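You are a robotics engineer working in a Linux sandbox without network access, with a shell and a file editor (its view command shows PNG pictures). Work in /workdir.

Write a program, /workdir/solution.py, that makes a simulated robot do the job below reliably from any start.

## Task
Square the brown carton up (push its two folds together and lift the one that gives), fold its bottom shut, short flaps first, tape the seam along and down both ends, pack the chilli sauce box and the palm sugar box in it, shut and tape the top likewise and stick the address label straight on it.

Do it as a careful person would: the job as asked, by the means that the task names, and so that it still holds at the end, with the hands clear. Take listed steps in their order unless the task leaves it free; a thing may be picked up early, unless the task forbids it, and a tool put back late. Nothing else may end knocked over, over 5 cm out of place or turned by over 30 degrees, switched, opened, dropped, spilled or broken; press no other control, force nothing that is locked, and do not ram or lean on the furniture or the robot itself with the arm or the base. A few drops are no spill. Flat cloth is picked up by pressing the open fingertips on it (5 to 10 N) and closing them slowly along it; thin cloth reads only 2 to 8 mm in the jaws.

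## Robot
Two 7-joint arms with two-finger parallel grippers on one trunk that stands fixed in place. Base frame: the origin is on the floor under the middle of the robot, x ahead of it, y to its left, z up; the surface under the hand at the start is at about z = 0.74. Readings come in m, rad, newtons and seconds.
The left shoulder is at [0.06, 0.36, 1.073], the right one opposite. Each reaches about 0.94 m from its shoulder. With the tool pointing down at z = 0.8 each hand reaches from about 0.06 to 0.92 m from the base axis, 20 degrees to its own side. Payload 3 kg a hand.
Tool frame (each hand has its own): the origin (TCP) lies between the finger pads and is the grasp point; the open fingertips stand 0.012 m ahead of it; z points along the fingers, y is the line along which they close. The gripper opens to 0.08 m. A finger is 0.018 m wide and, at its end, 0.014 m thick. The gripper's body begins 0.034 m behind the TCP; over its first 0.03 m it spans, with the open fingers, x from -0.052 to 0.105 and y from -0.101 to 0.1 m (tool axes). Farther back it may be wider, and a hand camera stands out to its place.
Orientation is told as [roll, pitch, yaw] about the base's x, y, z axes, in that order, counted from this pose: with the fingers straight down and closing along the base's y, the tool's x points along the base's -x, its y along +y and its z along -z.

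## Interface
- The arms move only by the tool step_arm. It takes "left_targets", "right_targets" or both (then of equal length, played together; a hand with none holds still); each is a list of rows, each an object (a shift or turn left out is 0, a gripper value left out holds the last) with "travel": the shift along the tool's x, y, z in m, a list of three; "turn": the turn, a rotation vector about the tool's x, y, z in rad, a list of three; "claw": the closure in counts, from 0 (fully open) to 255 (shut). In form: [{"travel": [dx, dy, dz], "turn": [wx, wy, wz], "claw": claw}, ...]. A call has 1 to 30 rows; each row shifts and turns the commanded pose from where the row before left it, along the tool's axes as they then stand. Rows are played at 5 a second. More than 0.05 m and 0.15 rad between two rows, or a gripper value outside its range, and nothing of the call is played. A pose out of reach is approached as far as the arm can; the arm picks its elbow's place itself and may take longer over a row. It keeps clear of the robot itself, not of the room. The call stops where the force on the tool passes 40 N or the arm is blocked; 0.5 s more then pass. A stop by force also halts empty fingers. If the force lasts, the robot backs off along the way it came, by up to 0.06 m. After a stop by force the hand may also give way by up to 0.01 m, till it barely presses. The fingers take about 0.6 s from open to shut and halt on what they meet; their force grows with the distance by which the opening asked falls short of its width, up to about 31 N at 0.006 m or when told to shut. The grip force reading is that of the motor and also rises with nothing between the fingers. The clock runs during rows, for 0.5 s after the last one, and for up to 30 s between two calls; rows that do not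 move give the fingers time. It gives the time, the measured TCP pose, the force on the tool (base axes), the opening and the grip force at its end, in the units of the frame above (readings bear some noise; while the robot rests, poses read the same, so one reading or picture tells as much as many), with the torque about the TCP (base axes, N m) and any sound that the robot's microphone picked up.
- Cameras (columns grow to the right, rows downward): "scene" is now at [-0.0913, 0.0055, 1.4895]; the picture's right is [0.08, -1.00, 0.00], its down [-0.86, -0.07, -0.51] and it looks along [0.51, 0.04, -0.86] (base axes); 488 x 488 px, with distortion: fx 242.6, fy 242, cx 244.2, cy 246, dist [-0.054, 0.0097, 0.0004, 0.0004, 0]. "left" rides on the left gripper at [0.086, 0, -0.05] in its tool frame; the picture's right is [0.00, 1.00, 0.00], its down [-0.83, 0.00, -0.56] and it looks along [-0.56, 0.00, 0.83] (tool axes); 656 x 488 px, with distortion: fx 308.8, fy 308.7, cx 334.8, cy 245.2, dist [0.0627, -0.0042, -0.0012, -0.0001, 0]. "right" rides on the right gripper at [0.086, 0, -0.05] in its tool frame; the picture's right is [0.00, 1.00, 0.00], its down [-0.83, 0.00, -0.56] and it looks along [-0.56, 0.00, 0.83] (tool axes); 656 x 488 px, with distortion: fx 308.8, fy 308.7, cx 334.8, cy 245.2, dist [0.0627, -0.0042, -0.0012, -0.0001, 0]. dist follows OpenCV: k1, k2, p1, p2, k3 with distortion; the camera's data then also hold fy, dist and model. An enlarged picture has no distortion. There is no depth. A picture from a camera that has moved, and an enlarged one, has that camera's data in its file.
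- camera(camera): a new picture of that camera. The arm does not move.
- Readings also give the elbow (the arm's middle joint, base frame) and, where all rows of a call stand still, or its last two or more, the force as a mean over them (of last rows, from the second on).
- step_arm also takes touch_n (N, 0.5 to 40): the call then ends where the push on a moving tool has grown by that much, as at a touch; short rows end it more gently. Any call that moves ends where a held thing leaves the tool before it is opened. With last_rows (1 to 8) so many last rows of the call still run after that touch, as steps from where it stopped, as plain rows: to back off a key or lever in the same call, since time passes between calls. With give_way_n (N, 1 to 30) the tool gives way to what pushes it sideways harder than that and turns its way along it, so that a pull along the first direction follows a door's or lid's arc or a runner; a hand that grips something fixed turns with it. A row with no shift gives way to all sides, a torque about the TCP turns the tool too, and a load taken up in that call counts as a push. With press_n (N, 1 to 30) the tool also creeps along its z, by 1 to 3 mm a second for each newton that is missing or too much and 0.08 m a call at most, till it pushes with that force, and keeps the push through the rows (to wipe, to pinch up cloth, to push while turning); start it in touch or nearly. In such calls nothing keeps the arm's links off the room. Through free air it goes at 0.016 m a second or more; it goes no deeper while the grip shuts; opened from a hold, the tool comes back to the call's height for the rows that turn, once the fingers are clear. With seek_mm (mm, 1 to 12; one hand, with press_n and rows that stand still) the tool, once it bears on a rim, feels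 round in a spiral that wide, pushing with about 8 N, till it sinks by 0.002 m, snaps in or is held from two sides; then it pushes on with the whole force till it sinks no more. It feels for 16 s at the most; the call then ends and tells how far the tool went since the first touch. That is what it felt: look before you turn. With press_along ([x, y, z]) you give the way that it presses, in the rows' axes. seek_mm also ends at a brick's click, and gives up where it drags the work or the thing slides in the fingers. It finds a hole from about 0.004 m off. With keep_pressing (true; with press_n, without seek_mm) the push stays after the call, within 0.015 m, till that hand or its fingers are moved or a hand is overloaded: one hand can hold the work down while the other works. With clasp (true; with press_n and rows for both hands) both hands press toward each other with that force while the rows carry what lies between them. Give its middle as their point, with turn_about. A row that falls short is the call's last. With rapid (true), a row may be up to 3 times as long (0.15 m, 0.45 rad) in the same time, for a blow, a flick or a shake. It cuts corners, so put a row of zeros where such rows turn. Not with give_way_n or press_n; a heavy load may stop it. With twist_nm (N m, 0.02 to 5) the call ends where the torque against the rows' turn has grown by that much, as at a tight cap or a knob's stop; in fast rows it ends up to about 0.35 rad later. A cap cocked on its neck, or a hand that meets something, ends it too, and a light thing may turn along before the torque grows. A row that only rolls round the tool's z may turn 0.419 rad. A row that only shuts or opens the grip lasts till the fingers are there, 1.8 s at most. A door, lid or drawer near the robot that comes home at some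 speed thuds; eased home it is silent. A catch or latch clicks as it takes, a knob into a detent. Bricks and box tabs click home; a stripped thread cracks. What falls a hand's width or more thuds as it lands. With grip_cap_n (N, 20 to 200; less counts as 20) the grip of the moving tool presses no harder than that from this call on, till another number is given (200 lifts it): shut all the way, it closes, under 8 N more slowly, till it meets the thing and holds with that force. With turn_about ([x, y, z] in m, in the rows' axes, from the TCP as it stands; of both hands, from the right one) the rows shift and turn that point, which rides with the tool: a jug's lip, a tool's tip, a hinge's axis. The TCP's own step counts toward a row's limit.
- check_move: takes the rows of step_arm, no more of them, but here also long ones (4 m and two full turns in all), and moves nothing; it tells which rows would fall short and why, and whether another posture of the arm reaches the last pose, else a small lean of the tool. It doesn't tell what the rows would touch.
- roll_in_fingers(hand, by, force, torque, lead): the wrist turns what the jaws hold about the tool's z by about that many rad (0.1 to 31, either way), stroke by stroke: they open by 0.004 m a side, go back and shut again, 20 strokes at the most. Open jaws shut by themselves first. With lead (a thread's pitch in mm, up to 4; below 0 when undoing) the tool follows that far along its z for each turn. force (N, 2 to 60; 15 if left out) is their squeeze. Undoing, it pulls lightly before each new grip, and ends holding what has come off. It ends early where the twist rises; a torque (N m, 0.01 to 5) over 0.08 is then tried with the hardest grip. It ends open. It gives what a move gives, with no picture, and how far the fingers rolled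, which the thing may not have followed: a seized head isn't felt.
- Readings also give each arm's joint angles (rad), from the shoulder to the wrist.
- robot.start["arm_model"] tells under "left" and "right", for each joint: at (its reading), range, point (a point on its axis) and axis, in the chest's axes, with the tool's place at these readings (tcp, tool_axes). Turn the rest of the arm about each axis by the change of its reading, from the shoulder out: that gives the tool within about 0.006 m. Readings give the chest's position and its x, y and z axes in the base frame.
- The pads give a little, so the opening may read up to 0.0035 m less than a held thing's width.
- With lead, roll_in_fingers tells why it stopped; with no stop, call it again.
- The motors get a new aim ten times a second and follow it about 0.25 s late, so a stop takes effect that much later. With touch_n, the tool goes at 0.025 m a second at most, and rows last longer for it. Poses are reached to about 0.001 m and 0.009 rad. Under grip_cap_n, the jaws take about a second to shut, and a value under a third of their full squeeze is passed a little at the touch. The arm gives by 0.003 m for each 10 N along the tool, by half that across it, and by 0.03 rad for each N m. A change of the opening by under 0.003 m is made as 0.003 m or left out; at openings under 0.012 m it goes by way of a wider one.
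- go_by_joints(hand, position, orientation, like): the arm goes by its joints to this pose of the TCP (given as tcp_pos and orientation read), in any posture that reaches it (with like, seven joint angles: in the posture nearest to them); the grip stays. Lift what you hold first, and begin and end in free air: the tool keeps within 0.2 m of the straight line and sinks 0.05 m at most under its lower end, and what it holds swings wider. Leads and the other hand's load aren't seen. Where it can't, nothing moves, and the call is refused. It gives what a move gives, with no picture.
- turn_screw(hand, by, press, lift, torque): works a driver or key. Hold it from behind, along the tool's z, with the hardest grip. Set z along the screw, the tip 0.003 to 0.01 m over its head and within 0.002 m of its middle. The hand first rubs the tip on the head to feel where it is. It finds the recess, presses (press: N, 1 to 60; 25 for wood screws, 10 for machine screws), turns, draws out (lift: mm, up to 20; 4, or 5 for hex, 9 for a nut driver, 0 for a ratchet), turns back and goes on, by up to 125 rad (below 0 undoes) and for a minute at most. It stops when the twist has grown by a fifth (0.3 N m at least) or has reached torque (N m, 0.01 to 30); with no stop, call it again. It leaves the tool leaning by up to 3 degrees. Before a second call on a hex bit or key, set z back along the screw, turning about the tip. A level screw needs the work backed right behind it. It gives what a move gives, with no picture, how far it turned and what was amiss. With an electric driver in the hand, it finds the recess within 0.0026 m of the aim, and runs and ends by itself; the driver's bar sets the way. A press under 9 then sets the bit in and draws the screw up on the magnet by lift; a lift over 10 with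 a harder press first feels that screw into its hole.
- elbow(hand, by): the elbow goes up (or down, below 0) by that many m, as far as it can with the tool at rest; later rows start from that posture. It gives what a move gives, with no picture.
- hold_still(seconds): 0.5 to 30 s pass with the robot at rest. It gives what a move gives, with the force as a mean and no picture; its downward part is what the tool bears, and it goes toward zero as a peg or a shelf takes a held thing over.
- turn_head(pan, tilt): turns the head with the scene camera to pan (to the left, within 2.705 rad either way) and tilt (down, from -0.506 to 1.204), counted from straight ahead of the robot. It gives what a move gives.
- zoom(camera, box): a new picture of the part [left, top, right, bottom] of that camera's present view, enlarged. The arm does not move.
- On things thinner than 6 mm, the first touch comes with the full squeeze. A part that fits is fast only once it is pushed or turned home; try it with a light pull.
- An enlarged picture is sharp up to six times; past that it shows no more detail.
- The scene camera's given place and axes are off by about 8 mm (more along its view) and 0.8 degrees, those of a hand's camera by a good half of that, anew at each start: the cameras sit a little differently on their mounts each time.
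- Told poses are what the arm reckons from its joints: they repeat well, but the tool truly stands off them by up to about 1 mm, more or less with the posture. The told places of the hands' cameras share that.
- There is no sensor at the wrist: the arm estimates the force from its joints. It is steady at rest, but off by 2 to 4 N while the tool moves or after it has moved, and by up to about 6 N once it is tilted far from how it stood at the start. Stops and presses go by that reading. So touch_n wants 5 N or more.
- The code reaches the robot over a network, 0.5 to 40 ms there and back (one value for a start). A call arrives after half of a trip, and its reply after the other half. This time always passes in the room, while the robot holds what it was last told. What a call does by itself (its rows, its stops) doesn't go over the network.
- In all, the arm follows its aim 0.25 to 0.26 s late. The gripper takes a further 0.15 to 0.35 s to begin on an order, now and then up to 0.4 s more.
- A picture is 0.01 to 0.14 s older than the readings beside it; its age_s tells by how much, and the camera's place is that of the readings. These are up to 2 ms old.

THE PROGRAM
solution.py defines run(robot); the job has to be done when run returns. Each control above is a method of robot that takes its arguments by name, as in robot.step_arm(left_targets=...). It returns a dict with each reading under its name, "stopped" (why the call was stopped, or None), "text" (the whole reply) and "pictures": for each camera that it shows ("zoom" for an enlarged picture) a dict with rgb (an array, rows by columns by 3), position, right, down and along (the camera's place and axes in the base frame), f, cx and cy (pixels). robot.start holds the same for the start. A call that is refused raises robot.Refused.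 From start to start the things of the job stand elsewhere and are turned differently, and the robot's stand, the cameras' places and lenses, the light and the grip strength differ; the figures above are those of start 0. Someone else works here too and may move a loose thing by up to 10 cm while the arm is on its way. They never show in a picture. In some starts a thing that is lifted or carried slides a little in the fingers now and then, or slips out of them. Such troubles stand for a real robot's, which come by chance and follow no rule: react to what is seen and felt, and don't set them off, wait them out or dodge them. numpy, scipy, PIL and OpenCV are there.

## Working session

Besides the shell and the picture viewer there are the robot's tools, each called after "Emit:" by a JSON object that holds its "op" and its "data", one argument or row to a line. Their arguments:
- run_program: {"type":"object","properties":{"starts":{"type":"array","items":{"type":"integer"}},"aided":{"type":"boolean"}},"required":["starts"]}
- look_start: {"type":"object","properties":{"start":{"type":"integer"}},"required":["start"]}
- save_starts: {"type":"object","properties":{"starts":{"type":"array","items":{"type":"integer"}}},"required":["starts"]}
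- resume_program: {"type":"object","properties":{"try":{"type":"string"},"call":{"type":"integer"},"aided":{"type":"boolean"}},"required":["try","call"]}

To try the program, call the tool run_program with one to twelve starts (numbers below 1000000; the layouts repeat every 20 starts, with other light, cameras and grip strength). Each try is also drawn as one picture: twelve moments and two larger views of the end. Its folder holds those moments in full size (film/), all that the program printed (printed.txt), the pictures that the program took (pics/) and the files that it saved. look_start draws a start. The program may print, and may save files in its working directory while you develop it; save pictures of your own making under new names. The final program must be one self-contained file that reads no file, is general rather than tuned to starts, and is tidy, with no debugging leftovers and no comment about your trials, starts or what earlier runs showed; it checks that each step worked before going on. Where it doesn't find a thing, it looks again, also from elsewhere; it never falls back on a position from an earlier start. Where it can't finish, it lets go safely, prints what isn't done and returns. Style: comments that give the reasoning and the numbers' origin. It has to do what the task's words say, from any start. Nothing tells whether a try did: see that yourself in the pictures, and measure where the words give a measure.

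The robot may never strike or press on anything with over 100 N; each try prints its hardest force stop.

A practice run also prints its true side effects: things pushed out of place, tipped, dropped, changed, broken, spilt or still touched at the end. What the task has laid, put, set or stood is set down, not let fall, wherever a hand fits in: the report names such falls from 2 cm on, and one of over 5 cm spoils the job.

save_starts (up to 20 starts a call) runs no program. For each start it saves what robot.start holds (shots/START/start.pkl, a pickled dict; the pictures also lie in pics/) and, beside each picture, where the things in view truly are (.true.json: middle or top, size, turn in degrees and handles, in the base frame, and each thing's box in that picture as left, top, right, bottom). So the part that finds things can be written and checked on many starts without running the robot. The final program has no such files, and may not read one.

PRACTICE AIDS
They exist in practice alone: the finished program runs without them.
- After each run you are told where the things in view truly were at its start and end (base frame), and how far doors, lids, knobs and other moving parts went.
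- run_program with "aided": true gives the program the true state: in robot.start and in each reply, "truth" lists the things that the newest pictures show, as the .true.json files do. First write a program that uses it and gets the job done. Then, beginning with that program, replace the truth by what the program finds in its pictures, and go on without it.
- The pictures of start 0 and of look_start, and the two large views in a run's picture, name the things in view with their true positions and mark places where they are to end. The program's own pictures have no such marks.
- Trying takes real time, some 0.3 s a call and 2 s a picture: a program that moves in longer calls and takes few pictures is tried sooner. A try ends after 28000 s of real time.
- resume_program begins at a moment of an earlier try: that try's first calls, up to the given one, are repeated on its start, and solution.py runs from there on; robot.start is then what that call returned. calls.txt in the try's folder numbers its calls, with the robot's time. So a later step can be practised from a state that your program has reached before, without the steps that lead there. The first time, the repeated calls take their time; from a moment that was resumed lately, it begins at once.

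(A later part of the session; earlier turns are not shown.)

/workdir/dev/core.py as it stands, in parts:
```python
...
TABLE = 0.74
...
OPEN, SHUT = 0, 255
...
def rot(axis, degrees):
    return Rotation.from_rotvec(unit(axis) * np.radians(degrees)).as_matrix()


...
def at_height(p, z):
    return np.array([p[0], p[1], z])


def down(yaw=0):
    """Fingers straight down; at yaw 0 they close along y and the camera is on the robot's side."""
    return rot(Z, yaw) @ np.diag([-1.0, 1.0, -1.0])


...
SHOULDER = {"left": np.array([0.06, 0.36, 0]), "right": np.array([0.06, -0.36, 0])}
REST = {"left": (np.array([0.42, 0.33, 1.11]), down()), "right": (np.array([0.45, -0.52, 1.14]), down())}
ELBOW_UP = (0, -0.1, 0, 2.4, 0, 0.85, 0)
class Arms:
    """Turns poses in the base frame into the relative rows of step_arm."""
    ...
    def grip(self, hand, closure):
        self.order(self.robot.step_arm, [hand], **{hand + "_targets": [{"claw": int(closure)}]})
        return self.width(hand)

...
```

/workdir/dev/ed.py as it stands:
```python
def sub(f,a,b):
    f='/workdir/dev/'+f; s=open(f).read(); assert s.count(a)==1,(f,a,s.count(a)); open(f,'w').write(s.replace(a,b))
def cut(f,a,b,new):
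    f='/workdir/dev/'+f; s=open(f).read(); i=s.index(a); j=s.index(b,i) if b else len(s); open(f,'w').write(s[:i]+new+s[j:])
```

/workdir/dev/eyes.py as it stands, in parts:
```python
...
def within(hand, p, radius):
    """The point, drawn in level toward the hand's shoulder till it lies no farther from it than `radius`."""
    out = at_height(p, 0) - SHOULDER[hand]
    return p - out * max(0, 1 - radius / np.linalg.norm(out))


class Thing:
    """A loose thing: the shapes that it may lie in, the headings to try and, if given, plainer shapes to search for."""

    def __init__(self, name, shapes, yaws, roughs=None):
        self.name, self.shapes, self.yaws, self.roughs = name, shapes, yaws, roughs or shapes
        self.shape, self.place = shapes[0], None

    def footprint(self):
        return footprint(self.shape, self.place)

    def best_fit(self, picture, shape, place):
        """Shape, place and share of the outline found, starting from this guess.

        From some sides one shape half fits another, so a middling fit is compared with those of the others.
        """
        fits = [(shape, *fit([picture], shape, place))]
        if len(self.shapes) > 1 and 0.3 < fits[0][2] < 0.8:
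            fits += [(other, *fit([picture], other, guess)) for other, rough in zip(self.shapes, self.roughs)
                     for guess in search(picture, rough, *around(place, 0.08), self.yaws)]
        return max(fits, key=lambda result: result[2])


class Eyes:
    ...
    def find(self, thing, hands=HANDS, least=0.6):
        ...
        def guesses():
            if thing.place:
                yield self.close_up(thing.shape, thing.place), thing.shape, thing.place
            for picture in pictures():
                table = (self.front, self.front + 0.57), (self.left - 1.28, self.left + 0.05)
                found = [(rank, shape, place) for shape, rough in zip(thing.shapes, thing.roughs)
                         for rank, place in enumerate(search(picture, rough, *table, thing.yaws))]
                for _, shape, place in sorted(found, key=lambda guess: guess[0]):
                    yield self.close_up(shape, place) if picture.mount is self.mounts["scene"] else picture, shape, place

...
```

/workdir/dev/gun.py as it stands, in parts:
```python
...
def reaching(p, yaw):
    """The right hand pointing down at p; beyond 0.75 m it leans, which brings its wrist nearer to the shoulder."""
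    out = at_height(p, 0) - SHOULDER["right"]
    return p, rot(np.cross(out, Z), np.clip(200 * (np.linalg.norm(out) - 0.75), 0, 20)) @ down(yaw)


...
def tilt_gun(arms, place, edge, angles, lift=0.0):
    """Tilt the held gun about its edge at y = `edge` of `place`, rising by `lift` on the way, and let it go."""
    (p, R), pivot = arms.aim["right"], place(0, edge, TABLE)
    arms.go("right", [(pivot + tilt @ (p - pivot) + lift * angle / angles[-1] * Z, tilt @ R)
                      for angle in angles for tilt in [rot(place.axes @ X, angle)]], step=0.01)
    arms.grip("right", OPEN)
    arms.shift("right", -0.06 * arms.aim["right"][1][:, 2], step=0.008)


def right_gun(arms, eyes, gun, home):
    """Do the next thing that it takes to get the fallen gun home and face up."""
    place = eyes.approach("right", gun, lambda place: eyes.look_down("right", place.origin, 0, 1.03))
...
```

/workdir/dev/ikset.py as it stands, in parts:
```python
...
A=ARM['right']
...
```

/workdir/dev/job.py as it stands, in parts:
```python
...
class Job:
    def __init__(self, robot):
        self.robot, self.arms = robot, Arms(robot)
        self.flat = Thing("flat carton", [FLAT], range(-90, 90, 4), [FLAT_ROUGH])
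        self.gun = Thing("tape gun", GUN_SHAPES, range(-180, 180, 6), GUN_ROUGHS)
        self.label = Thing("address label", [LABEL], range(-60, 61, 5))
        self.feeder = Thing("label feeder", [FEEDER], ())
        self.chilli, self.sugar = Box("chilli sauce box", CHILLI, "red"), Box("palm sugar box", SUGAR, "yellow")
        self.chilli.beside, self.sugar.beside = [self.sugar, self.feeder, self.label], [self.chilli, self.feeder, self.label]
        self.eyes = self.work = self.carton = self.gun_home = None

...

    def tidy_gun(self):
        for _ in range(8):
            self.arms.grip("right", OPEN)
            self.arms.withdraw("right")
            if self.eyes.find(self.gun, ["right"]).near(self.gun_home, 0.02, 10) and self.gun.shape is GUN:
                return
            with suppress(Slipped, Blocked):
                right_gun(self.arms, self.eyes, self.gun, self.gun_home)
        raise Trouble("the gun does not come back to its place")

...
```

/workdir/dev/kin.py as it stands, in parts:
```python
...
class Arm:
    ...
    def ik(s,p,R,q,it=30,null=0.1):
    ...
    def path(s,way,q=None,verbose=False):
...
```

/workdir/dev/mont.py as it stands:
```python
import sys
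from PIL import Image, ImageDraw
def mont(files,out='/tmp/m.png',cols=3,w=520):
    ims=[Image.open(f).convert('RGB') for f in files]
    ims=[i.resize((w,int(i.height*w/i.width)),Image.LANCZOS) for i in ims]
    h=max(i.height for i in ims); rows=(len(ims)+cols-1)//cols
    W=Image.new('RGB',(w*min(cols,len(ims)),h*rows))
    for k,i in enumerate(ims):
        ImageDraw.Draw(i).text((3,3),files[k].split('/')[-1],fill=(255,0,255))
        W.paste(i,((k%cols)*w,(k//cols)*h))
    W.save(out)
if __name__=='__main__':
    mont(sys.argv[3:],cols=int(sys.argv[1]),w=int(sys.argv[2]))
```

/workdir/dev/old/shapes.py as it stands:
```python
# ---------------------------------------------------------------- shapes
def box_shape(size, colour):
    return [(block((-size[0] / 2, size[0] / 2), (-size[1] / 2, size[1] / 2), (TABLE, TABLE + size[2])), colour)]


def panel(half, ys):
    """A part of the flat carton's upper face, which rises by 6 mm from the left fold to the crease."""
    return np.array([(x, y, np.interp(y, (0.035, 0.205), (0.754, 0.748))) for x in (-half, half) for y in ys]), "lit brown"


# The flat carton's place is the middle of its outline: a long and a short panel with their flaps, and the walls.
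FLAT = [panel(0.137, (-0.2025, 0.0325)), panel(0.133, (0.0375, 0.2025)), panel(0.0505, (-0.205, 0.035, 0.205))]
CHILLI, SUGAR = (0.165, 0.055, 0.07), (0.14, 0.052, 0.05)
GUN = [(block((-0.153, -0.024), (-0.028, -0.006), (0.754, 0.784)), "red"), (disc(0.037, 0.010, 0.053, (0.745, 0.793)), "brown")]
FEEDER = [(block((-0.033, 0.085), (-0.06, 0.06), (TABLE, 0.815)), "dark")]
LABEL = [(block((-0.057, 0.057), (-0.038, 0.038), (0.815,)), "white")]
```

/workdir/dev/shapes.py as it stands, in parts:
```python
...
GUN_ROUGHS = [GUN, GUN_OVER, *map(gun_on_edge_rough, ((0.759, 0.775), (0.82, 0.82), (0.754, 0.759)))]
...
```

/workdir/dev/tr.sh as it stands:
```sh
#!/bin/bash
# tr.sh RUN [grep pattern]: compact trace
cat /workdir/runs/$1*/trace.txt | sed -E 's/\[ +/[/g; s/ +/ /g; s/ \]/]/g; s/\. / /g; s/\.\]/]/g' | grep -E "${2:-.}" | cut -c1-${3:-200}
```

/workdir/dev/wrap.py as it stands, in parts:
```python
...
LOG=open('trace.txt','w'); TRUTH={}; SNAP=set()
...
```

View /tmp/m.png

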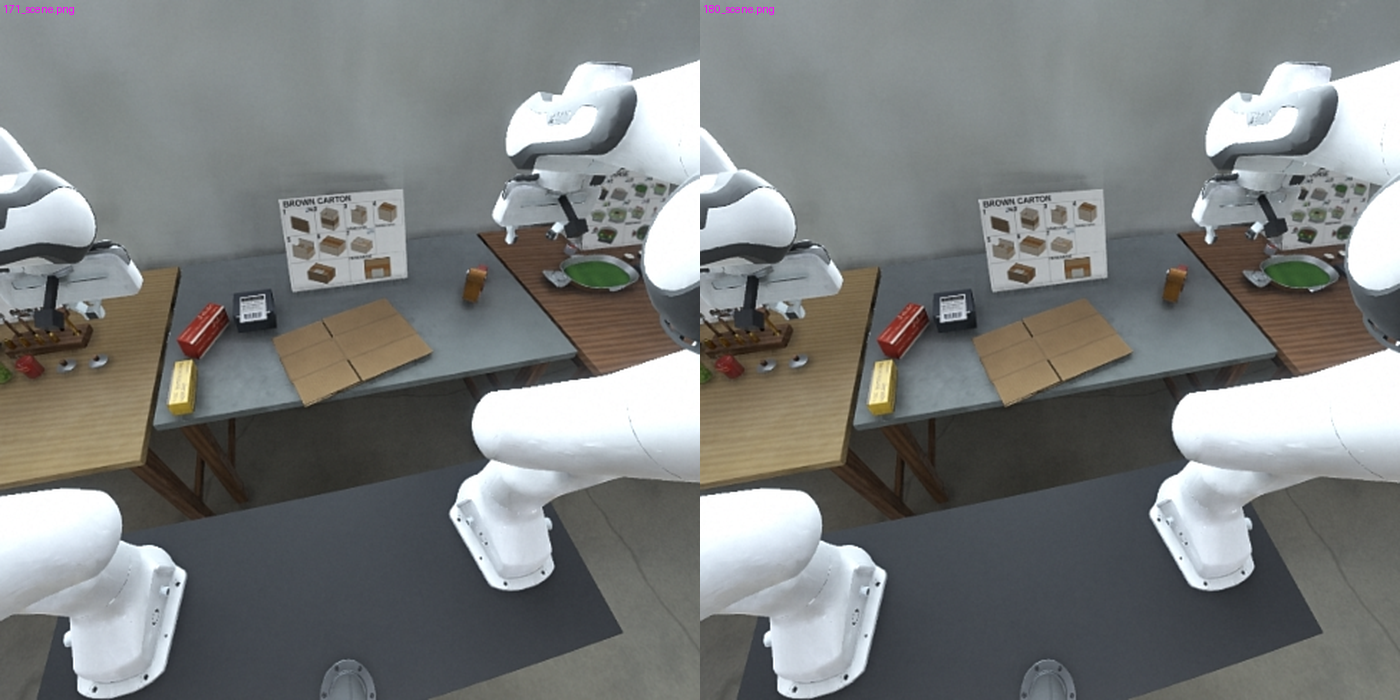

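```bash
cd /workdir/dev; python3 - <<'E'
from ed import *
sub('eyes.py','''    """A loose thing: the shapes that it may lie in, the headings to try and, if given, plainer shapes to search for."""

    def __init__(self, name, shapes, yaws, roughs=None):
        self.name, self.shapes, self.yaws, self.roughs = name, shapes, yaws, roughs or shapes
''','''    """A loose thing: the shapes that it may lie in, the headings to try and, if given, plainer shapes to search for.

    The search for it begins `inset` from the table's left end.
    """

    def __init__(self, name, shapes, yaws, roughs=None, inset=-0.05):
        self.name, self.shapes, self.yaws, self.roughs, self.inset = name, shapes, yaws, roughs or shapes, inset
''')
sub('eyes.py','(self.left - 1.28, self.left + 0.05)','(self.left - 1.28, self.left - thing.inset)')
sub('job.py','''range(-180, 180, 6), GUN_ROUGHS)
''','''range(-180, 180, 6), GUN_ROUGHS, 0.45)  # right of the red box, which looks like it
''')
sub('job.py','''    def tidy_gun(self):
        for _ in range(8):''','''    def tidy_gun(self):
        for _ in range(12):''')
sub('gun.py','''it leans, which brings its wrist nearer to the shoulder."""''','''it leans, which keeps its wrist in reach and off the back wall."""''')
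sub('gun.py','np.clip(200 * (np','np.clip(400 * (np')
sub('gun.py','''    """Tilt the held gun about its edge at y = `edge` of `place`, rising by `lift` on the way, and let it go."""
    (p, R), pivot = arms.aim["right"], place(0, edge, TABLE)
    arms.go("right", [(pivot + tilt @ (p - pivot) + lift * angle / angles[-1] * Z, tilt @ R)
                      for angle in angles for tilt in [rot(place.axes @ X, angle)]], step=0.01)
    arms.grip("right", OPEN)
''','''    """Tilt the held gun about its edge at y = `edge` of `place`, rising by `lift` on the way, and let it go."""
    (p, R), pivot, axis = arms.aim["right"], place(0, edge, TABLE), place.axes @ X
    arms.go("right", [(pivot + tilt @ (p - pivot) + lift * angle / angles[-1] * Z, tilt @ R)
                      for angle in angles for tilt in [rot(axis, angle)]], step=0.01)
    arms.grip("right", OPEN)
    if lift:  # the handle now lies on the lower finger and would follow it: the hand tilts back and sinks till the handle is down
        p, R = arms.aim["right"]
        arms.go("right", [(at_height(p - out * place.axes @ Y, z), rot(axis, -back) @ R)
                          for back, out, z in ((25, 0, 0.815), (45, 0.015, 0.8))], step=0.005)
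''')
E
cat xdrop.py > /tmp/x1.py; cat >> /tmp/x1.py <<'E'
N=8
_go=Arms.go
def go(a,hand,way,**k):
    r=_go(a,hand,way,**k)
    if traceback.extract_stack()[-2].name=='tilt_gun' or traceback.extract_stack()[-3].name=='tilt_gun':
        a.robot.zoom(camera='scene',box=[240,150,410,320]); print('# snap',a.robot.n,a.robot.T.get('red tape gun'),file=LOG,flush=True)
    return r
Arms.go=go
E
./all.sh wrap.py /tmp/x1.py
```

```text
1841 /workdir/solution.py
```

Emit:
{"op": "run_program", "data": {
  "starts": [804,816,802,800],
  "aided": true
}}

```text
start 804: the program ran to its end; ended at 604 s after 361 calls; force stops 0; side effects: none; picture: runs/125_start804/film.png
truly, at the start (base frame, m): brown carton middle [0.605, -0.145, 0.742], turned -90.0 degrees; chilli sauce box middle [0.504, 0.037, 0.775], turned -7.0 degrees; brown carton inside top [0.56, -0.145, 0.828], turned -90.0 degrees; palm sugar box middle [0.49, 0.192, 0.765], turned -154.0 degrees; address label middle [0.725, 0.105, 0.815], turned -90.0 degrees; brown carton back wall middle [0.605, -0.315, 0.752], turned to 178.0 degrees (shut 90.0, open 0.0); brown carton back top flap middle [0.699, -0.315, 0.752], turned to 0.0 degrees (shut 90.0, open 0.0); brown carton front top flap middle [0.699, -0.145, 0.742], turned to 0.0 degrees (shut 90.0, open 0.0); brown carton back bottom flap middle [0.511, -0.315, 0.752], turned to 0.0 degrees (shut 90.0, open 0.0); brown carton left wall middle [0.605, -0.11, 0.749], turned to 2.0 degrees (shut 90.0, open 0.0); brown carton left top flap middle [0.695, -0.11, 0.749], turned to 0.0 degrees (shut 90.0, open 0.0); brown carton front bottom flap middle [0.511, -0.145, 0.742], turned to 0.0 degrees (shut 90.0, open 0.0); brown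 carton left bottom flap middle [0.515, -0.11, 0.749], turned to 0.0 degrees (shut 90.0, open 0.0); label feeder middle [0.751, 0.105, 0.777], turned -90.0 degrees; leaflet middle [0.964, -0.23, 0.873], turned -90.0 degrees; red tape gun middle [0.624, -0.571, 0.769], turned 10.0 degrees
truly, at the end (base frame, m): chilli sauce box middle [0.7, 0.258, 0.775], turned -30.0 degrees; brown carton inside top [0.511, -0.095, 0.828], turned -75.0 degrees; palm sugar box middle [0.504, 0.304, 0.765], turned -180.0 degrees; address label middle [0.725, 0.105, 0.815], turned -90.0 degrees
truly, parts that move: brown carton back wall turns from 90 (shut) to 0 (open) degrees: 178 at the start, 178 to 178 on the way, 178 at the end; brown carton back top flap turns from 90 (shut) to 0 (open) degrees: 0 at the start, 0 to 0 on the way, 0 at the end; brown carton front top flap turns from 90 (shut) to 0 (open) degrees: 0 at the start, 0 to 0 on the way, 0 at the end; brown carton back bottom flap turns from 90 (shut) to 0 (open) degrees: 0 at the start, 0 to 0 on the way, 0 at the end; brown carton left wall turns from 90 (shut) to 0 (open) degrees: 2 at the start, 2 to 2 on the way, 2 at the end; brown carton left top flap turns from 90 (shut) to 0 (open) degrees: 0 at the start, 0 to 0 on the way, 0 at the end; brown carton front bottom flap turns from 90 (shut) to 0 (open) degrees: 0 at the start, 0 to 0.1 on the way, 0.1 at the end; brown carton left bottom flap turns from 90 (shut) to 0 (open) degrees: 0 at the start, 0 to 0.2 on the way, 0.2 at the end
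9 OVER(0.66,-0.63,105) ON_ROLL(0.62,-0.63,-27) (0.58,-0.59,-28) (0.63,-0.57,9)
10 ?(0.8041, -0.5843, 99.4 deg) (0.63,-0.57,12)
12 ?(0.7660, -0.5116, 125.6 deg) (0.63,-0.57,10)
SPY 210  :0 stopped in row 17 (right hand): the held thing left the tool; the commanded pose is now the measured one []
8 (0.65,-0.71,100) (0.62,-0.57,9)
SPY 243  tidy_gun:1634 ['heard: thud']
13 ?(0.8265, -0.8260, 72.4 deg) ?(0.8326, -0.8199, 70.4 deg) ?(0.8325, -0.8201, 70.3 deg) ?(0.8261, -0.8075, 75.7 deg) ?(0.8322, -0.8200, 70.4 deg) ?(0.8327, -0.8197, 70.4 deg) ?(0.8255, -0.8073, 75.8 deg) ?(0.8322, -0.8203, 70.4 deg) ?(0.8262, -0.8074, 75.8 deg) ?(0.8326, -0.8199, 70.4 deg) ?(0.8328, -0.8203, 70.4 deg) ?(0.8325, -0.8201, 70.4 deg)
TROUBLE call 355 the gun does not come back to its place [('extra', 1829), ('tidy_gun', 1640)]

start 816: the program ran to its end; ended at 708 s after 431 calls; force stops 0; side effects: none; picture: runs/125_start816/film.png
truly, at the start (base frame, m): chilli sauce box middle [0.466, 0.046, 0.775], turned 4.0 degrees; brown carton inside top [0.465, -0.213, 0.828], turned -76.0 degrees; palm sugar box middle [0.532, 0.141, 0.765], turned -6.0 degrees; address label middle [0.684, 0.076, 0.815], turned -123.0 degrees; brown carton back wall middle [0.548, -0.368, 0.752], turned to 178.0 degrees (shut 90.0, open 0.0); brown carton back bottom flap middle [0.457, -0.39, 0.752], turned to 0.0 degrees (shut 90.0, open 0.0); brown carton back top flap middle [0.639, -0.346, 0.752], turned to 0.0 degrees (shut 90.0, open 0.0); brown carton left wall middle [0.5, -0.169, 0.749], turned to 2.0 degrees (shut 90.0, open 0.0); label feeder middle [0.706, 0.062, 0.777], turned -123.0 degrees; brown carton front bottom flap middle [0.417, -0.225, 0.742], turned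 to 0.0 degrees (shut 90.0, open 0.0); brown carton left bottom flap middle [0.413, -0.19, 0.749], turned to 0.0 degrees (shut 90.0, open 0.0); brown carton front top flap middle [0.6, -0.181, 0.742], turned to 0.0 degrees (shut 90.0, open 0.0); brown carton left top flap middle [0.588, -0.148, 0.749], turned to 0.0 degrees (shut 90.0, open 0.0)
truly, at the end (base frame, m): brown carton middle [0.506, -0.112, 0.742], turned -70.0 degrees; chilli sauce box middle [0.742, 0.218, 0.775], turned -60.0 degrees; brown carton inside top [0.464, -0.127, 0.828], turned -70.0 degrees; palm sugar box middle [0.576, 0.236, 0.765], turned -30.0 degrees; address label middle [0.684, 0.076, 0.815], turned -123.0 degrees; brown carton right bottom flap middle [0.492, -0.335, 0.745], turned to 0.0 degrees (shut 90.0, open 0.0); brown carton back bottom flap middle [0.476, -0.304, 0.752], turned to 0.0 degrees (shut 90.0, open 0.0)
truly, parts that move: brown carton back wall turns from 90 (shut) to 0 (open) degrees: 178 at the start, 178 to 178 on the way, 178 at the end; brown carton back bottom flap turns from 90 (shut) to 0 (open) degrees: 0 at the start, 0 to 0 on the way, 0 at the end; brown carton back top flap turns from 90 (shut) to 0 (open) degrees: 0 at the start, 0 to 0 on the way, 0 at the end; brown carton left wall turns from 90 (shut) to 0 (open) degrees: 2 at the start, 2 to 2 on the way, 2 at the end; brown carton front bottom flap turns from 90 (shut) to 0 (open) degrees: 0 at the start, 0 to 0.1 on the way, 0.1 at the end; brown carton left bottom flap turns from 90 (shut) to 0 (open) degrees: 0 at the start, 0 to 0.3 on the way, 0.2 at the end; brown carton front top flap turns from 90 (shut) to 0 (open) degrees: 0 at the start, 0 to 0 on the way, 0 at the end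; brown carton left top flap turns from 90 (shut) to 0 (open) degrees: 0 at the start, 0 to 0 on the way, 0 at the end
9 OVER(0.64,-0.62,116) ON_ROLL(0.55,-0.68,-17) (0.59,-0.66,-30) (0.66,-0.64,27)
10 ?(0.8060, -0.5636, 118.7 deg) (0.66,-0.63,27)
12 ON_ROLL(0.66,-0.60,111) (0.59,-0.65,-34) (0.66,-0.64,27)
8 OVER(0.62,-0.70,101) ON_ROLL(0.58,-0.68,-29) (0.59,-0.65,-31) (0.66,-0.63,27)
13 ?(0.8172, -0.7605, 94.0 deg) ?(0.8164, -0.7605, 94.0 deg) ?(0.8165, -0.7603, 94.0 deg) ?(0.8164, -0.7604, 94.0 deg) ?(0.8164, -0.7605, 93.9 deg) ?(0.8164, -0.7602, 93.9 deg) ?(0.8164, -0.7604, 93.9 deg) ?(0.8163, -0.7603, 94.0 deg) ?(0.8164, -0.7602, 93.9 deg) ?(0.8163, -0.7605, 94.0 deg) ?(0.8164, -0.7605, 94.0 deg) ?(0.8164, -0.7603, 93.9 deg)
TROUBLE call 425 the gun does not come back to its place [('extra', 1829), ('tidy_gun', 1640)]

start 802: the program ran to its end; ended at 698 s after 438 calls; force stops 0; side effects: none; picture: runs/125_start802/film.png
truly, at the start (base frame, m): brown carton middle [0.577, -0.103, 0.742], turned -88.0 degrees; chilli sauce box middle [0.614, 0.185, 0.775], turned -94.0 degrees; brown carton inside top [0.533, -0.105, 0.828], turned -88.0 degrees; palm sugar box middle [0.521, 0.249, 0.765], turned -85.0 degrees; address label middle [0.79, 0.13, 0.815], turned -110.0 degrees; brown carton back wall middle [0.583, -0.273, 0.752], turned to 178.0 degrees (shut 90.0, open 0.0); brown carton back bottom flap middle [0.49, -0.276, 0.752], turned to 0.0 degrees (shut 90.0, open 0.0); brown carton left wall middle [0.576, -0.068, 0.749], turned to 2.0 degrees (shut 90.0, open 0.0); brown carton back top flap middle [0.677, -0.27, 0.752], turned to 0.0 degrees (shut 90.0, open 0.0); brown carton front bottom flap middle [0.484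, -0.106, 0.742], turned to 0.0 degrees (shut 90.0, open 0.0); brown carton left bottom flap middle [0.486, -0.071, 0.749], turned to 0.0 degrees (shut 90.0, open 0.0); brown carton front top flap middle [0.671, -0.1, 0.742], turned to 0.0 degrees (shut 90.0, open 0.0); brown carton left top flap middle [0.666, -0.065, 0.749], turned to 0.0 degrees (shut 90.0, open 0.0); label feeder middle [0.815, 0.122, 0.777], turned -110.0 degrees; red tape gun middle [0.678, -0.517, 0.769], turned 12.0 degrees
truly, at the end (base frame, m): chilli sauce box middle [0.713, 0.292, 0.775], turned -60.0 degrees; brown carton inside top [0.554, -0.024, 0.828], turned -79.0 degrees; palm sugar box middle [0.547, 0.323, 0.765], turned -1.0 degrees; address label middle [0.79, 0.13, 0.815], turned -110.0 degrees
truly, parts that move: brown carton back wall turns from 90 (shut) to 0 (open) degrees: 178 at the start, 178 to 178 on the way, 178 at the end; brown carton back bottom flap turns from 90 (shut) to 0 (open) degrees: 0 at the start, 0 to 0.1 on the way, 0.1 at the end; brown carton left wall turns from 90 (shut) to 0 (open) degrees: 2 at the start, 2 to 2 on the way, 2 at the end; brown carton back top flap turns from 90 (shut) to 0 (open) degrees: 0 at the start, 0 to 0.1 on the way, 0.1 at the end; brown carton front bottom flap turns from 90 (shut) to 0 (open) degrees: 0 at the start, 0 to 0 on the way, 0 at the end; brown carton left bottom flap turns from 90 (shut) to 0 (open) degrees: 0 at the start, 0 to 0.3 on the way, 0.3 at the end; brown carton front top flap turns from 90 (shut) to 0 (open) degrees: 0 at the start, 0 to 0 on the way, 0 at the end; brown carton left top flap turns from 90 (shut) to 0 (open) degrees: 0 at the start, 0 to 0 on the way, 0 at the end
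9 OVER(0.68,-0.59,106) ON_ROLL(0.67,-0.58,-29) (0.64,-0.52,-32) (0.68,-0.52,12)
10 ?(0.8303, -0.4375, 169.7 deg) ?(0.6846, -0.5168, 11.4 deg)
12 ON_ROLL(0.68,-0.57,105) (0.64,-0.53,-34) ?(0.6857, -0.5175, 11.5 deg)
8 ?ON_ROLL(0.7275, -0.6644, 115.8 deg) (0.64,-0.53,-34) ?(0.6853, -0.5164, 11.5 deg)
SPY 311  tidy_gun:1634 ['heard: thud']
13 ?(0.7770, -0.6349, 105.3 deg) (0.68,-0.52,12)
7 ON_ROLL(0.63,-0.68,109) (0.63,-0.53,-32) ?(0.6868, -0.5156, 11.4 deg)
11 ?(0.7900, -0.4835, 106.2 deg) ?(0.6868, -0.5189, 11.7 deg)
6 (0.64,-0.63,84) ?(0.6869, -0.5180, 11.4 deg)
done t=696 calls 438 real 832

start 800: the program ran to its end; ended at 756 s after 498 calls; force stops 0; side effects: none; picture: runs/125_start800/film.png
truly, at the start (base frame, m): brown carton middle [0.43, -0.037, 0.742], turned -68.0 degrees; chilli sauce box middle [0.462, 0.191, 0.775], turned 8.0 degrees; brown carton inside top [0.388, -0.054, 0.828], turned -68.0 degrees; palm sugar box middle [0.472, 0.337, 0.765], turned -175.0 degrees; address label middle [0.646, 0.199, 0.815], turned -116.0 degrees; label feeder middle [0.67, 0.188, 0.777], turned -116.0 degrees; leaflet middle [0.78, -0.174, 0.873], turned -93.0 degrees; brown carton back top flap middle [0.581, -0.16, 0.752], turned to 0.0 degrees (shut 90.0, open 0.0); brown carton back wall middle [0.494, -0.195, 0.752], turned to 178.0 degrees (shut 90.0, open 0.0); brown carton left top flap middle [0.5, 0.029, 0.749], turned to 0.0 degrees (shut 90.0, open 0.0); brown carton back bottom flap middle [0.407, -0.23, 0.752], turned to 0.0 degrees (shut 90.0, open 0.0); brown carton front top flap middle [0.517, -0.002, 0.742], turned to 0.0 degrees (shut 90.0, open 0.0); brown carton left wall middle [0.417, -0.005, 0.749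], turned to 2.0 degrees (shut 90.0, open 0.0)
truly, at the end (base frame, m): brown carton middle [0.475, -0.059, 0.742], turned -79.0 degrees; chilli sauce box middle [0.658, 0.355, 0.775], turned -30.0 degrees; brown carton inside top [0.431, -0.067, 0.828], turned -79.0 degrees; palm sugar box middle [0.472, 0.337, 0.765], turned -175.0 degrees; address label middle [0.646, 0.199, 0.815], turned -116.0 degrees; red tape gun middle [0.587, -0.51, 0.769], turned 15.0 degrees; label feeder middle [0.67, 0.188, 0.777], turned -116.0 degrees
truly, parts that move: brown carton back top flap turns from 90 (shut) to 0 (open) degrees: 0 at the start, -0.2 to 0 on the way, -0.2 at the end; brown carton back wall turns from 90 (shut) to 0 (open) degrees: 178 at the start, 178 to 178 on the way, 178 at the end; brown carton left top flap turns from 90 (shut) to 0 (open) degrees: 0 at the start, 0 to 0 on the way, 0 at the end; brown carton back bottom flap turns from 90 (shut) to 0 (open) degrees: 0 at the start, 0 to 0.1 on the way, 0.1 at the end; brown carton front top flap turns from 90 (shut) to 0 (open) degrees: 0 at the start, 0 to 0 on the way, 0 at the end; brown carton left wall turns from 90 (shut) to 0 (open) degrees: 2 at the start, 2 to 2 on the way, 2 at the end; brown carton left bottom flap turns from 90 (shut) to 0 (open) degrees: 0 at the start, 0 to 0.2 on the way, 0.2 at the end; brown carton front bottom flap turns from 90 (shut) to 0 (open) degrees: 0 at the start, 0 to 0.1 on the way, 0.1 at the end
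9 OVER(0.65,-0.59,99) ON_ROLL(0.53,-0.56,-29) (0.54,-0.52,-31) (0.59,-0.51,15)
10 ?(0.8173, -0.4527, -178.2 deg) ?(0.8126, -0.4531, -177.2 deg) ?(0.8123, -0.4531, -177.5 deg) ?(0.8128, -0.4531, -177.4 deg) ?(0.8125, -0.4528, -177.3 deg) (0.59,-0.51,80) (0.59,-0.51,14)
12 ON_ROLL(0.70,-0.55,118) (0.55,-0.52,-36) (0.59,-0.51,15)
8 ?ON_ROLL(0.7043, -0.7137, 109.4 deg) (0.55,-0.52,-34) (0.59,-0.51,14)
13 ?(0.7438, -0.5286, 96.0 deg) (0.59,-0.51,15)
7 ON_ROLL(0.63,-0.68,106) (0.54,-0.52,-32) (0.59,-0.51,15)
11 ON_ROLL(0.69,-0.49,91) (0.54,-0.52,-31) (0.59,-0.51,14)
6 (0.67,-0.61,110) (0.59,-0.51,15)
done t=754 calls 498 real 937
```

```bash
cd /workdir; ./dev/tr.sh 125_start804 "move_gun|find gun|approach gun|look_down" 200 | tail -12; echo; ./dev/tr.sh 125_start816 "move_gun|find gun|approach gun|look_down" 200 | tail -9; echo;  ./dev/tr.sh 125_start800 "move_gun|find gun|approach gun" 200 | sed -n 24,50p; cat dev/tiltset.py dev/ikset.py
```

```text
# approach gun (0.8233, -0.8105, 70.7 deg) err 0.4 -6.8 5.7 0.52
337 558 step right_gun move_gun:1213 r[0.784 -0.844 0.86] F[-0 2 0] w0.0520 q[-0.6 1.4 0.1 0.5 -0.1 0.9 -1.8] 
# find gun (0.8328, -0.8203, 70.4 deg) 0.48
344 570 step approach look_down:697 r[0.647 -0.775 1.029] F[1 1 0] w0.0800 q[-0.5 0.6 -0.1 1.3 0.1 1.2 -0.7] 
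345 camera approach look_down:698 right
# approach gun (0.8222, -0.8099, 70.9 deg) err 0.5 -5.5 5.9 0.53
346 576 step right_gun move_gun:1213 r[0.784 -0.845 0.858] F[1 2 -0] w0.0520 q[-0.6 1.4 0 0.4 -0.1 0.9 -1.8] 
# find gun (0.8325, -0.8201, 70.4 deg) 0.47
353 589 step approach look_down:697 r[0.65 -0.773 1.027] F[1 0 -2] w0.0800 q[-0.5 0.6 -0.2 1.3 0.1 1.2 -0.7] 
354 camera approach look_down:698 right
# approach gun (0.8224, -0.8098, 70.7 deg) err 0.7 -5.7 5.7 0.51
355 594 step right_gun move_gun:1213 r[0.786 -0.84 0.858] F[2 1 1] w0.0520 q[-0.6 1.4 0 0.5 -0 0.9 -1.8] 

414 675 step approach look_down:697 r[0.67 -0.742 1.03] F[-1 2 1] w0.0800 q[-0.5 0.6 -0.1 1.3 0.1 1.2 -0.6] 
415 camera approach look_down:698 right
# approach gun (0.8176, -0.7610, 93.2 deg) err -0.0 -0.6 0.2 0.47
416 681 step right_gun move_gun:1213 r[0.811 -0.8 0.852] F[-0 -1 1] w0.0521 q[-0.6 1.4 0.1 0.4 -0.1 1 -2.1] 
# find gun (0.8164, -0.7603, 93.9 deg) 0.21
423 694 step approach look_down:697 r[0.669 -0.743 1.03] F[-0 0 2] w0.0800 q[-0.5 0.6 -0.1 1.3 0 1.2 -0.6] 
424 camera approach look_down:698 right
# approach gun (0.8166, -0.7610, 93.1 deg) err -0.0 0.4 0.1 0.86
425 698 step right_gun move_gun:1213 r[0.81 -0.801 0.849] F[-0 -1 2] w0.0521 q[-0.6 1.4 0.1 0.5 -0.1 0.9 -2.1] 

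132 170 step right_gun move_gun:1221 r[0.541 -0.541 0.786] F[-0 -1 -4] w0.0220 q[-0.6 0.5 0.2 2.3 -0.2 0.4 -0.5] 
133 172 step right_gun move_gun:1222 r[0.54 -0.541 0.776] F[0 -1 -0] w0.0220 q[-0.6 0.5 0.2 2.3 -0.2 0.3 -0.5] 
# find gun (0.5856, -0.5136, 13.0 deg) err -1.7 -1.2 -2.0 0.81
# approach gun (0.5843, -0.5131, 14.6 deg) err -2.9 -0.3 -0.4 0.82
# find gun (0.8173, -0.4527, -178.2 deg) 0.29
# approach gun (0.8170, -0.4505, -176.2 deg) err -2.9 1.6 0.8 0.33
180 223 step right_gun move_gun:1213 r[0.872 -0.429 0.821] F[-1 0 -0] w0.0521 q[-0.1 1 0 1.2 -0 0.5 -0.1] 
181 224 step right_gun move_gun:1215 r[0.872 -0.43 0.81] F[1 -1 -1] w0.0521 q[-0.1 1 0 1.2 -0 0.5 -0.1] stopped in row 4 (right hand): the force on the tool changed by as much as was asked; the comman
# find gun (0.8126, -0.4531, -177.2 deg) 0.47
# approach gun (0.8151, -0.4505, -176.4 deg) err -1.0 1.5 0.6 0.34
189 240 step right_gun move_gun:1213 r[0.866 -0.432 0.815] F[0 1 -0] w0.0521 q[-0.1 1 0.1 1.3 -0.1 0.5 -0.1] 
190 242 step right_gun move_gun:1215 r[0.866 -0.433 0.787] F[1 -2 -0] w0.0521 q[-0.1 1.1 0.1 1.2 -0.1 0.5 -0.1] stopped in row 8 (right hand): the force on the tool changed by as much as was asked; th
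# find gun (0.8123, -0.4531, -177.5 deg) 0.46
# approach gun (0.8151, -0.4504, -176.5 deg) err -1.0 1.4 0.5 0.33
198 257 step right_gun move_gun:1213 r[0.865 -0.432 0.819] F[1 -2 1] w0.0521 q[-0.1 1 0 1.3 -0.1 0.5 -0.1] 
199 260 step right_gun move_gun:1215 r[0.865 -0.431 0.78] F[-1 -0 1] w0.0521 q[-0.1 1.1 0.1 1.2 -0.1 0.5 -0.1] stopped in row 9 (right hand): the force on the tool changed by as much as was asked; the
# find gun (0.8128, -0.4531, -177.4 deg) 0.47
# approach gun (0.8146, -0.4496, -176.6 deg) err -0.6 0.6 0.4 0.36
207 274 step right_gun move_gun:1213 r[0.867 -0.429 0.817] F[-0 -1 -1] w0.0521 q[-0.1 1 0 1.3 -0.1 0.5 -0.1] 
208 277 step right_gun move_gun:1215 r[0.867 -0.429 0.78] F[-2 0 0] w0.0521 q[-0.1 1.1 0 1.2 -0.1 0.5 -0.1] stopped in row 9 (right hand): the force on the tool changed by as much as was asked; the co
# find gun (0.8125, -0.4528, -177.3 deg) 0.46
# approach gun (0.8137, -0.4494, -177.3 deg) err 0.3 1.3 -0.3 0.85
216 289 step right_gun move_gun:1213 r[0.868 -0.43 0.819] F[1 -0 -1] w0.0521 q[-0.1 1 0 1.3 -0.1 0.5 -0.1] 
217 292 step right_gun move_gun:1215 r[0.868 -0.43 0.78] F[-4 -1 8] w0.0521 q[-0.1 1.1 0 1.2 -0.1 0.5 -0.1] 
218 293 step right_gun move_gun:1215 r[0.869 -0.43 0.78] F[-2 -2 9] w0.0224 q[-0.1 1.1 0.1 1.2 -0.1 0.5 -0.1] 
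219 300 step right_gun move_gun:1221 r[0.595 -0.568 0.786] F[-0 -0 -4] w0.0220 q[-0.1 0.6 -0.3 2.1 0.3 0.5 1.1] 
220 301 step right_gun move_gun:1222 r[0.596 -0.569 0.781] F[-4 0 12] w0.0220 q[-0.1 0.6 -0.3 2.1 0.3 0.5 1.1] 
from ikset import *
class Fake:
    def __init__(s): s.aim={'right':REST['right']}; s.way=[]
    def go(s,h,way,**k):
        way=way if isinstance(way,list) else [way]; s.way+=way; s.aim[h]=way[-1][:2]
    def grip(s,h,c): return s.w
    def shift(s,h,by,**k): s.go(h,(s.aim[h][0]+by,s.aim[h][1]))
E=pickle.load(open('edges.pkl','rb'))
for i in range(20):
    home=Place(*L[i]['gun']); c=Place(*W[i][1]); print(i,home,'%.2f'%np.linalg.norm(home.origin-SHOULDER['right']),end=' ')
    for rad in (0.66,0.62):
        print('|',end=' ')
        for kind in (1,-1):
            a=Fake()
            if kind: 
                g=home.moved(0,0.075*kind); g=Place(*within('right',g.origin,rad)[:2],-15*kind); a.w=0.053
                move_gun(a,home,g,(0.03,-0.002*kind,0.833),0.053); tilt_gun(a,g,-0.027*kind,kind*np.arange(10,51,10))
            else:
                g=Place(*within('right',home.origin,rad)[:2],-45); a.w=HANDLE_WIDTH
                move_gun(a,home,g,(-0.06,0.017,GUN_MID),HANDLE_WIDTH); tilt_gun(a,g,-0.063,np.arange(10,81,10),0.022)
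            q,e=A.ik(*REST['right'],np.array(ELBOW_UP,float),it=60,null=0); w,m,out=A.path(a.way,q)
            room=gap(footprint(GUN,g),footprint(shut_shape(RIM_UPRIGHT),c))
            print('%2.0f/%.1f/%2.0f'%(w*1000,m[3],room*100),end=' ')
    print()
from lib import *
from kin import ARM
G=mods('core.py','sight.py','shapes.py','plan.py','eyes.py','carton.py','flaps.py','gun.py'); globals().update({k:v for k,v in G.items() if not k.startswith('__')})
L=pickle.load(open('layouts.pkl','rb')); W=pickle.load(open('works.pkl','rb')); np.set_printoptions(precision=2,suppress=True,linewidth=200)
def way2(gun,carton,grip,px,py):
    toe=gun(*GUN_TOE[:2],TABLE+.0005); a=carton.local(toe); way=[]
    for pitch, swing, back, lift in (
            (0, 0, 0, 0), (10, 0, 0.3, 0), (18, 0.03, 0.7, 0), (26, 0.08, 1, 0), (33, 0.15, 1, 0), (40, 0.23, 1, 0), (48, 0.31, 1, 0), (55, 0.4, 1, 0),
            (62, 0.48, 1, 0), (69, 0.56, 1, 0.001), (76, 0.68, 1, 0.008), (83, 0.82, 1, 0.02), (90, 1, 1, 0.04)):
        axes = rot(Z, gun.yaw + swing * (carton.yaw + 180 - gun.yaw)) @ rot(Y, pitch); s=np.clip((pitch-18)/50,0,1)
        way.append(grip.hand(GUN_TOE, carton(a[0]+back*(px-a[0]),a[1]+s*(py-a[1]),a[2]+lift), axes))
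    return way
def roll(carton,rim,pts): return carton.way([Grip().hand(ROLLER, np.array([0, y, rim + 2 * BOARD + z]),np.column_stack([(0, -sin(lean), -cos(lean)), (0, -cos(lean), sin(lean)), -X])) for y,z,lean in pts])
A=ARM['right']
if __name__=='__main__':
  for i in (0,1,2,6,7,10,12,14,17,19):
    gun=Place(*L[i]['gun']); c=Place(*W[i][1]); print(i,gun,c)
    for name,way in [('old',raising_way(gun,c.yaw,Grip()))]+[(p,way2(gun,c,Grip(),*p)) for p in((0.03,-.25),(0.08,-0.28))]:
        q,e=A.ik(*raised(way[0],.25),np.array(GUN_POSTURE),it=60,null=0)
        w,m,out=A.path([raised(way[0],.1)]+way+roll(c,RIM_UPRIGHT,[(-.166,-.04,-30),(-.14,-.04,-62)]),q)
        print('   ',name,'err %.3f'%w,m,'elbow y max %.2f'%max(A.fk(o[1])[2][3][1] for o in out),'zmin %.2f'%min(A.fk(o[1])[2][3][2] for o in out))
```

```bash
cd /workdir; rm -f /tmp/m.png; python3 dev/mont.py 2 700 $(ls runs/125_start804/pics/*right.png | tail -1) $(ls runs/125_start816/pics/*right.png | tail -1)  $(ls runs/125_start804/pics/*zoom.png | tail -1) $(ls runs/125_start816/pics/*zoom.png | tail -1)
```

```text
(no output)
```

View /tmp/m.png

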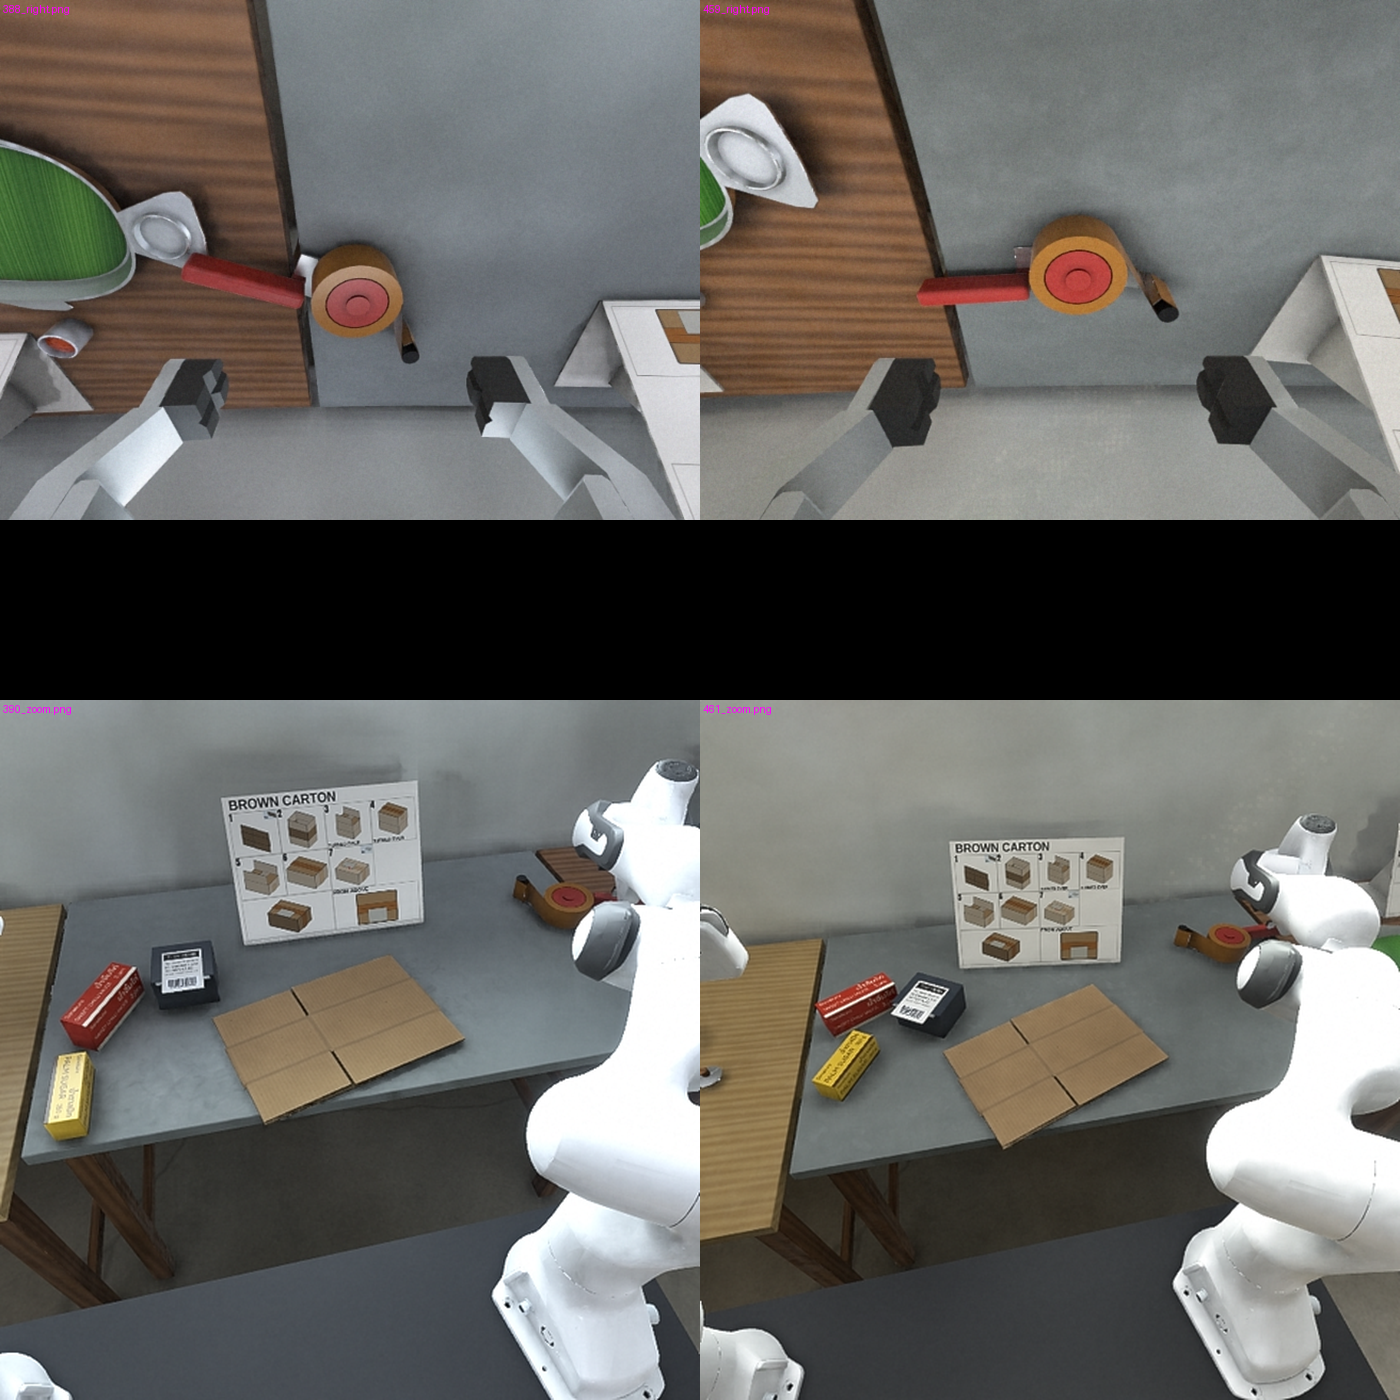

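```bash
cd /workdir/dev; cat kin.py | head -45; cat > /tmp/r.py <<'E'
import sys; sys.path.insert(0,'/workdir/dev')
from ikset import *
for lean in (30,40,50):
  for ang in (10,-5,-30):
    row=[]
    for d in (0.8,0.86,0.89,0.92,0.95):
        o=rot(Z,ang)@X; p=SHOULDER['right']+d*o+0.81*Z
        R=rot(np.cross(o,Z),lean)@down(ang+155)
        way=[(REST['right'][0],down(80)),(at_height(within('right',p,0.75),0.98),R),(p+0.06*Z,R),(p,R),(p-0.12*o,R)]
        q,e=A.ik(*REST['right'],np.array(ELBOW_UP,float),it=60,null=0); w,m,out=A.path(way,q)
        row.append('%.2f:%2.0f/%.2f'%(d,w*1000,min(m)))
    print(lean,ang,*row)
E
cd /workdir/dev && python3 /tmp/r.py
```

```text
import numpy as np, pickle, sys
sys.path.insert(0,'/workdir/dev')
from base import *
class Arm:
    def __init__(s,m,chest=np.array([0,0,1.073])):
        s.q0=np.array(m['at']); s.lim=np.array(m['range']); s.pt=np.array(m['point'])+chest
        s.ax=np.array([unit(a) for a in m['axis']]); s.tcp=np.array(m['tcp'])+chest; s.R=np.array(m['tool_axes']).T
        u,_,v=np.linalg.svd(s.R); s.R=u@v
    def fk(s,q):
        R=np.eye(3);t=np.zeros(3);P=[];A=[]
        Rs=Rot.from_rotvec(s.ax*(q-s.q0)[:,None]).as_matrix()
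        for i in range(7):
            P.append(R@s.pt[i]+t);A.append(R@s.ax[i])
            t=t+R@(s.pt[i]-Rs[i]@s.pt[i]);R=R@Rs[i]
        return R@s.tcp+t,R@s.R,np.array(P),np.array(A)
    def ik(s,p,R,q,it=30,null=0.1):
        q=q.copy(); mid=s.lim.mean(1); half=(s.lim[:,1]-s.lim[:,0])/2
        for k in range(it):
            p0,Ra,P,A=s.fk(q)
            e=np.r_[p-p0,0.3*Rot.from_matrix(R@Ra.T).as_rotvec()]
            J=np.r_[np.cross(A,p0-P).T,0.3*A.T]
            Ji=J.T@np.linalg.inv(J@J.T+1e-4*np.eye(6))
            u=(q-mid)/half
            g=-null*u**5/half*(k<it-6)*3
            dq=Ji@e+(np.eye(7)-Ji@J)@g
            q=np.clip(q+dq*min(1,0.3/max(1e-9,np.abs(dq).max())),s.lim[:,0],s.lim[:,1])
            if k>8 and np.linalg.norm(e)<1e-4 and np.abs(dq).max()<2e-3: break
        p0,Ra,P,A=s.fk(q)
        return q,np.linalg.norm(p-p0)+0.3*Rot.from_matrix(R@Ra.T).magnitude()
    def margin(s,q): return np.minimum(q-s.lim[:,0],s.lim[:,1]-q)
    def path(s,way,q=None,verbose=False):
        q=s.q0.copy() if q is None else q; p0,Ra,_,_=s.fk(q); worst=0; mm=np.ones(7)*9; out=[]
        for p,R in [w[:2] for w in way]:
            rv=Rot.from_matrix(Ra.T@R).as_rotvec(); n=int(max(np.linalg.norm(p-p0)/0.06,np.linalg.norm(rv)/0.25))+1; w=0
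            for j in range(1,n+1):
                q,e=s.ik(p0+(p-p0)*j/n,Ra@Rot.from_rotvec(rv*j/n).as_matrix(),q); w=max(w,e); mm=np.minimum(mm,s.margin(q))
            p0,Ra=p,R; out.append((w,q.copy())); worst=max(worst,w)
            if verbose: print('  p',np.round(p,3),'err %.3f'%w,'q',np.round(q,2),'elbow',np.round(s.fk(q)[2][3],2))
        return worst,mm,out
D=pickle.load(open('/workdir/shots/4/start.pkl','rb'))
ARM={h:Arm(D['arm_model'][h]) for h in('left','right')}
30 10 0.80: 0/0.50 0.86: 0/0.52 0.89:553/0.00 0.92:426/0.00 0.95:72/0.10
30 -5 0.80: 0/0.51 0.86: 0/0.52 0.89:561/0.00 0.92:432/0.00 0.95:243/0.00
30 -30 0.80: 0/0.50 0.86: 0/0.52 0.89:560/0.00 0.92:432/0.00 0.95:79/0.36
40 10 0.80: 0/0.19 0.86: 0/0.35 0.89: 0/0.37 0.92:19/0.21 0.95:276/0.00
40 -5 0.80: 0/0.19 0.86: 0/0.35 0.89: 0/0.37 0.92:19/0.21 0.95:278/0.00
40 -30 0.80: 0/0.19 0.86: 0/0.35 0.89: 0/0.37 0.92:19/0.21 0.95:278/0.00
50 10 0.80:27/0.00 0.86: 0/0.07 0.89: 0/0.15 0.92:14/0.19 0.95:252/0.00
50 -5 0.80:26/0.00 0.86: 0/0.08 0.89: 0/0.15 0.92:15/0.23 0.95:254/0.00
50 -30 0.80:26/0.00 0.86: 0/0.08 0.89: 0/0.15 0.92:14/0.19 0.95:254/0.00
```

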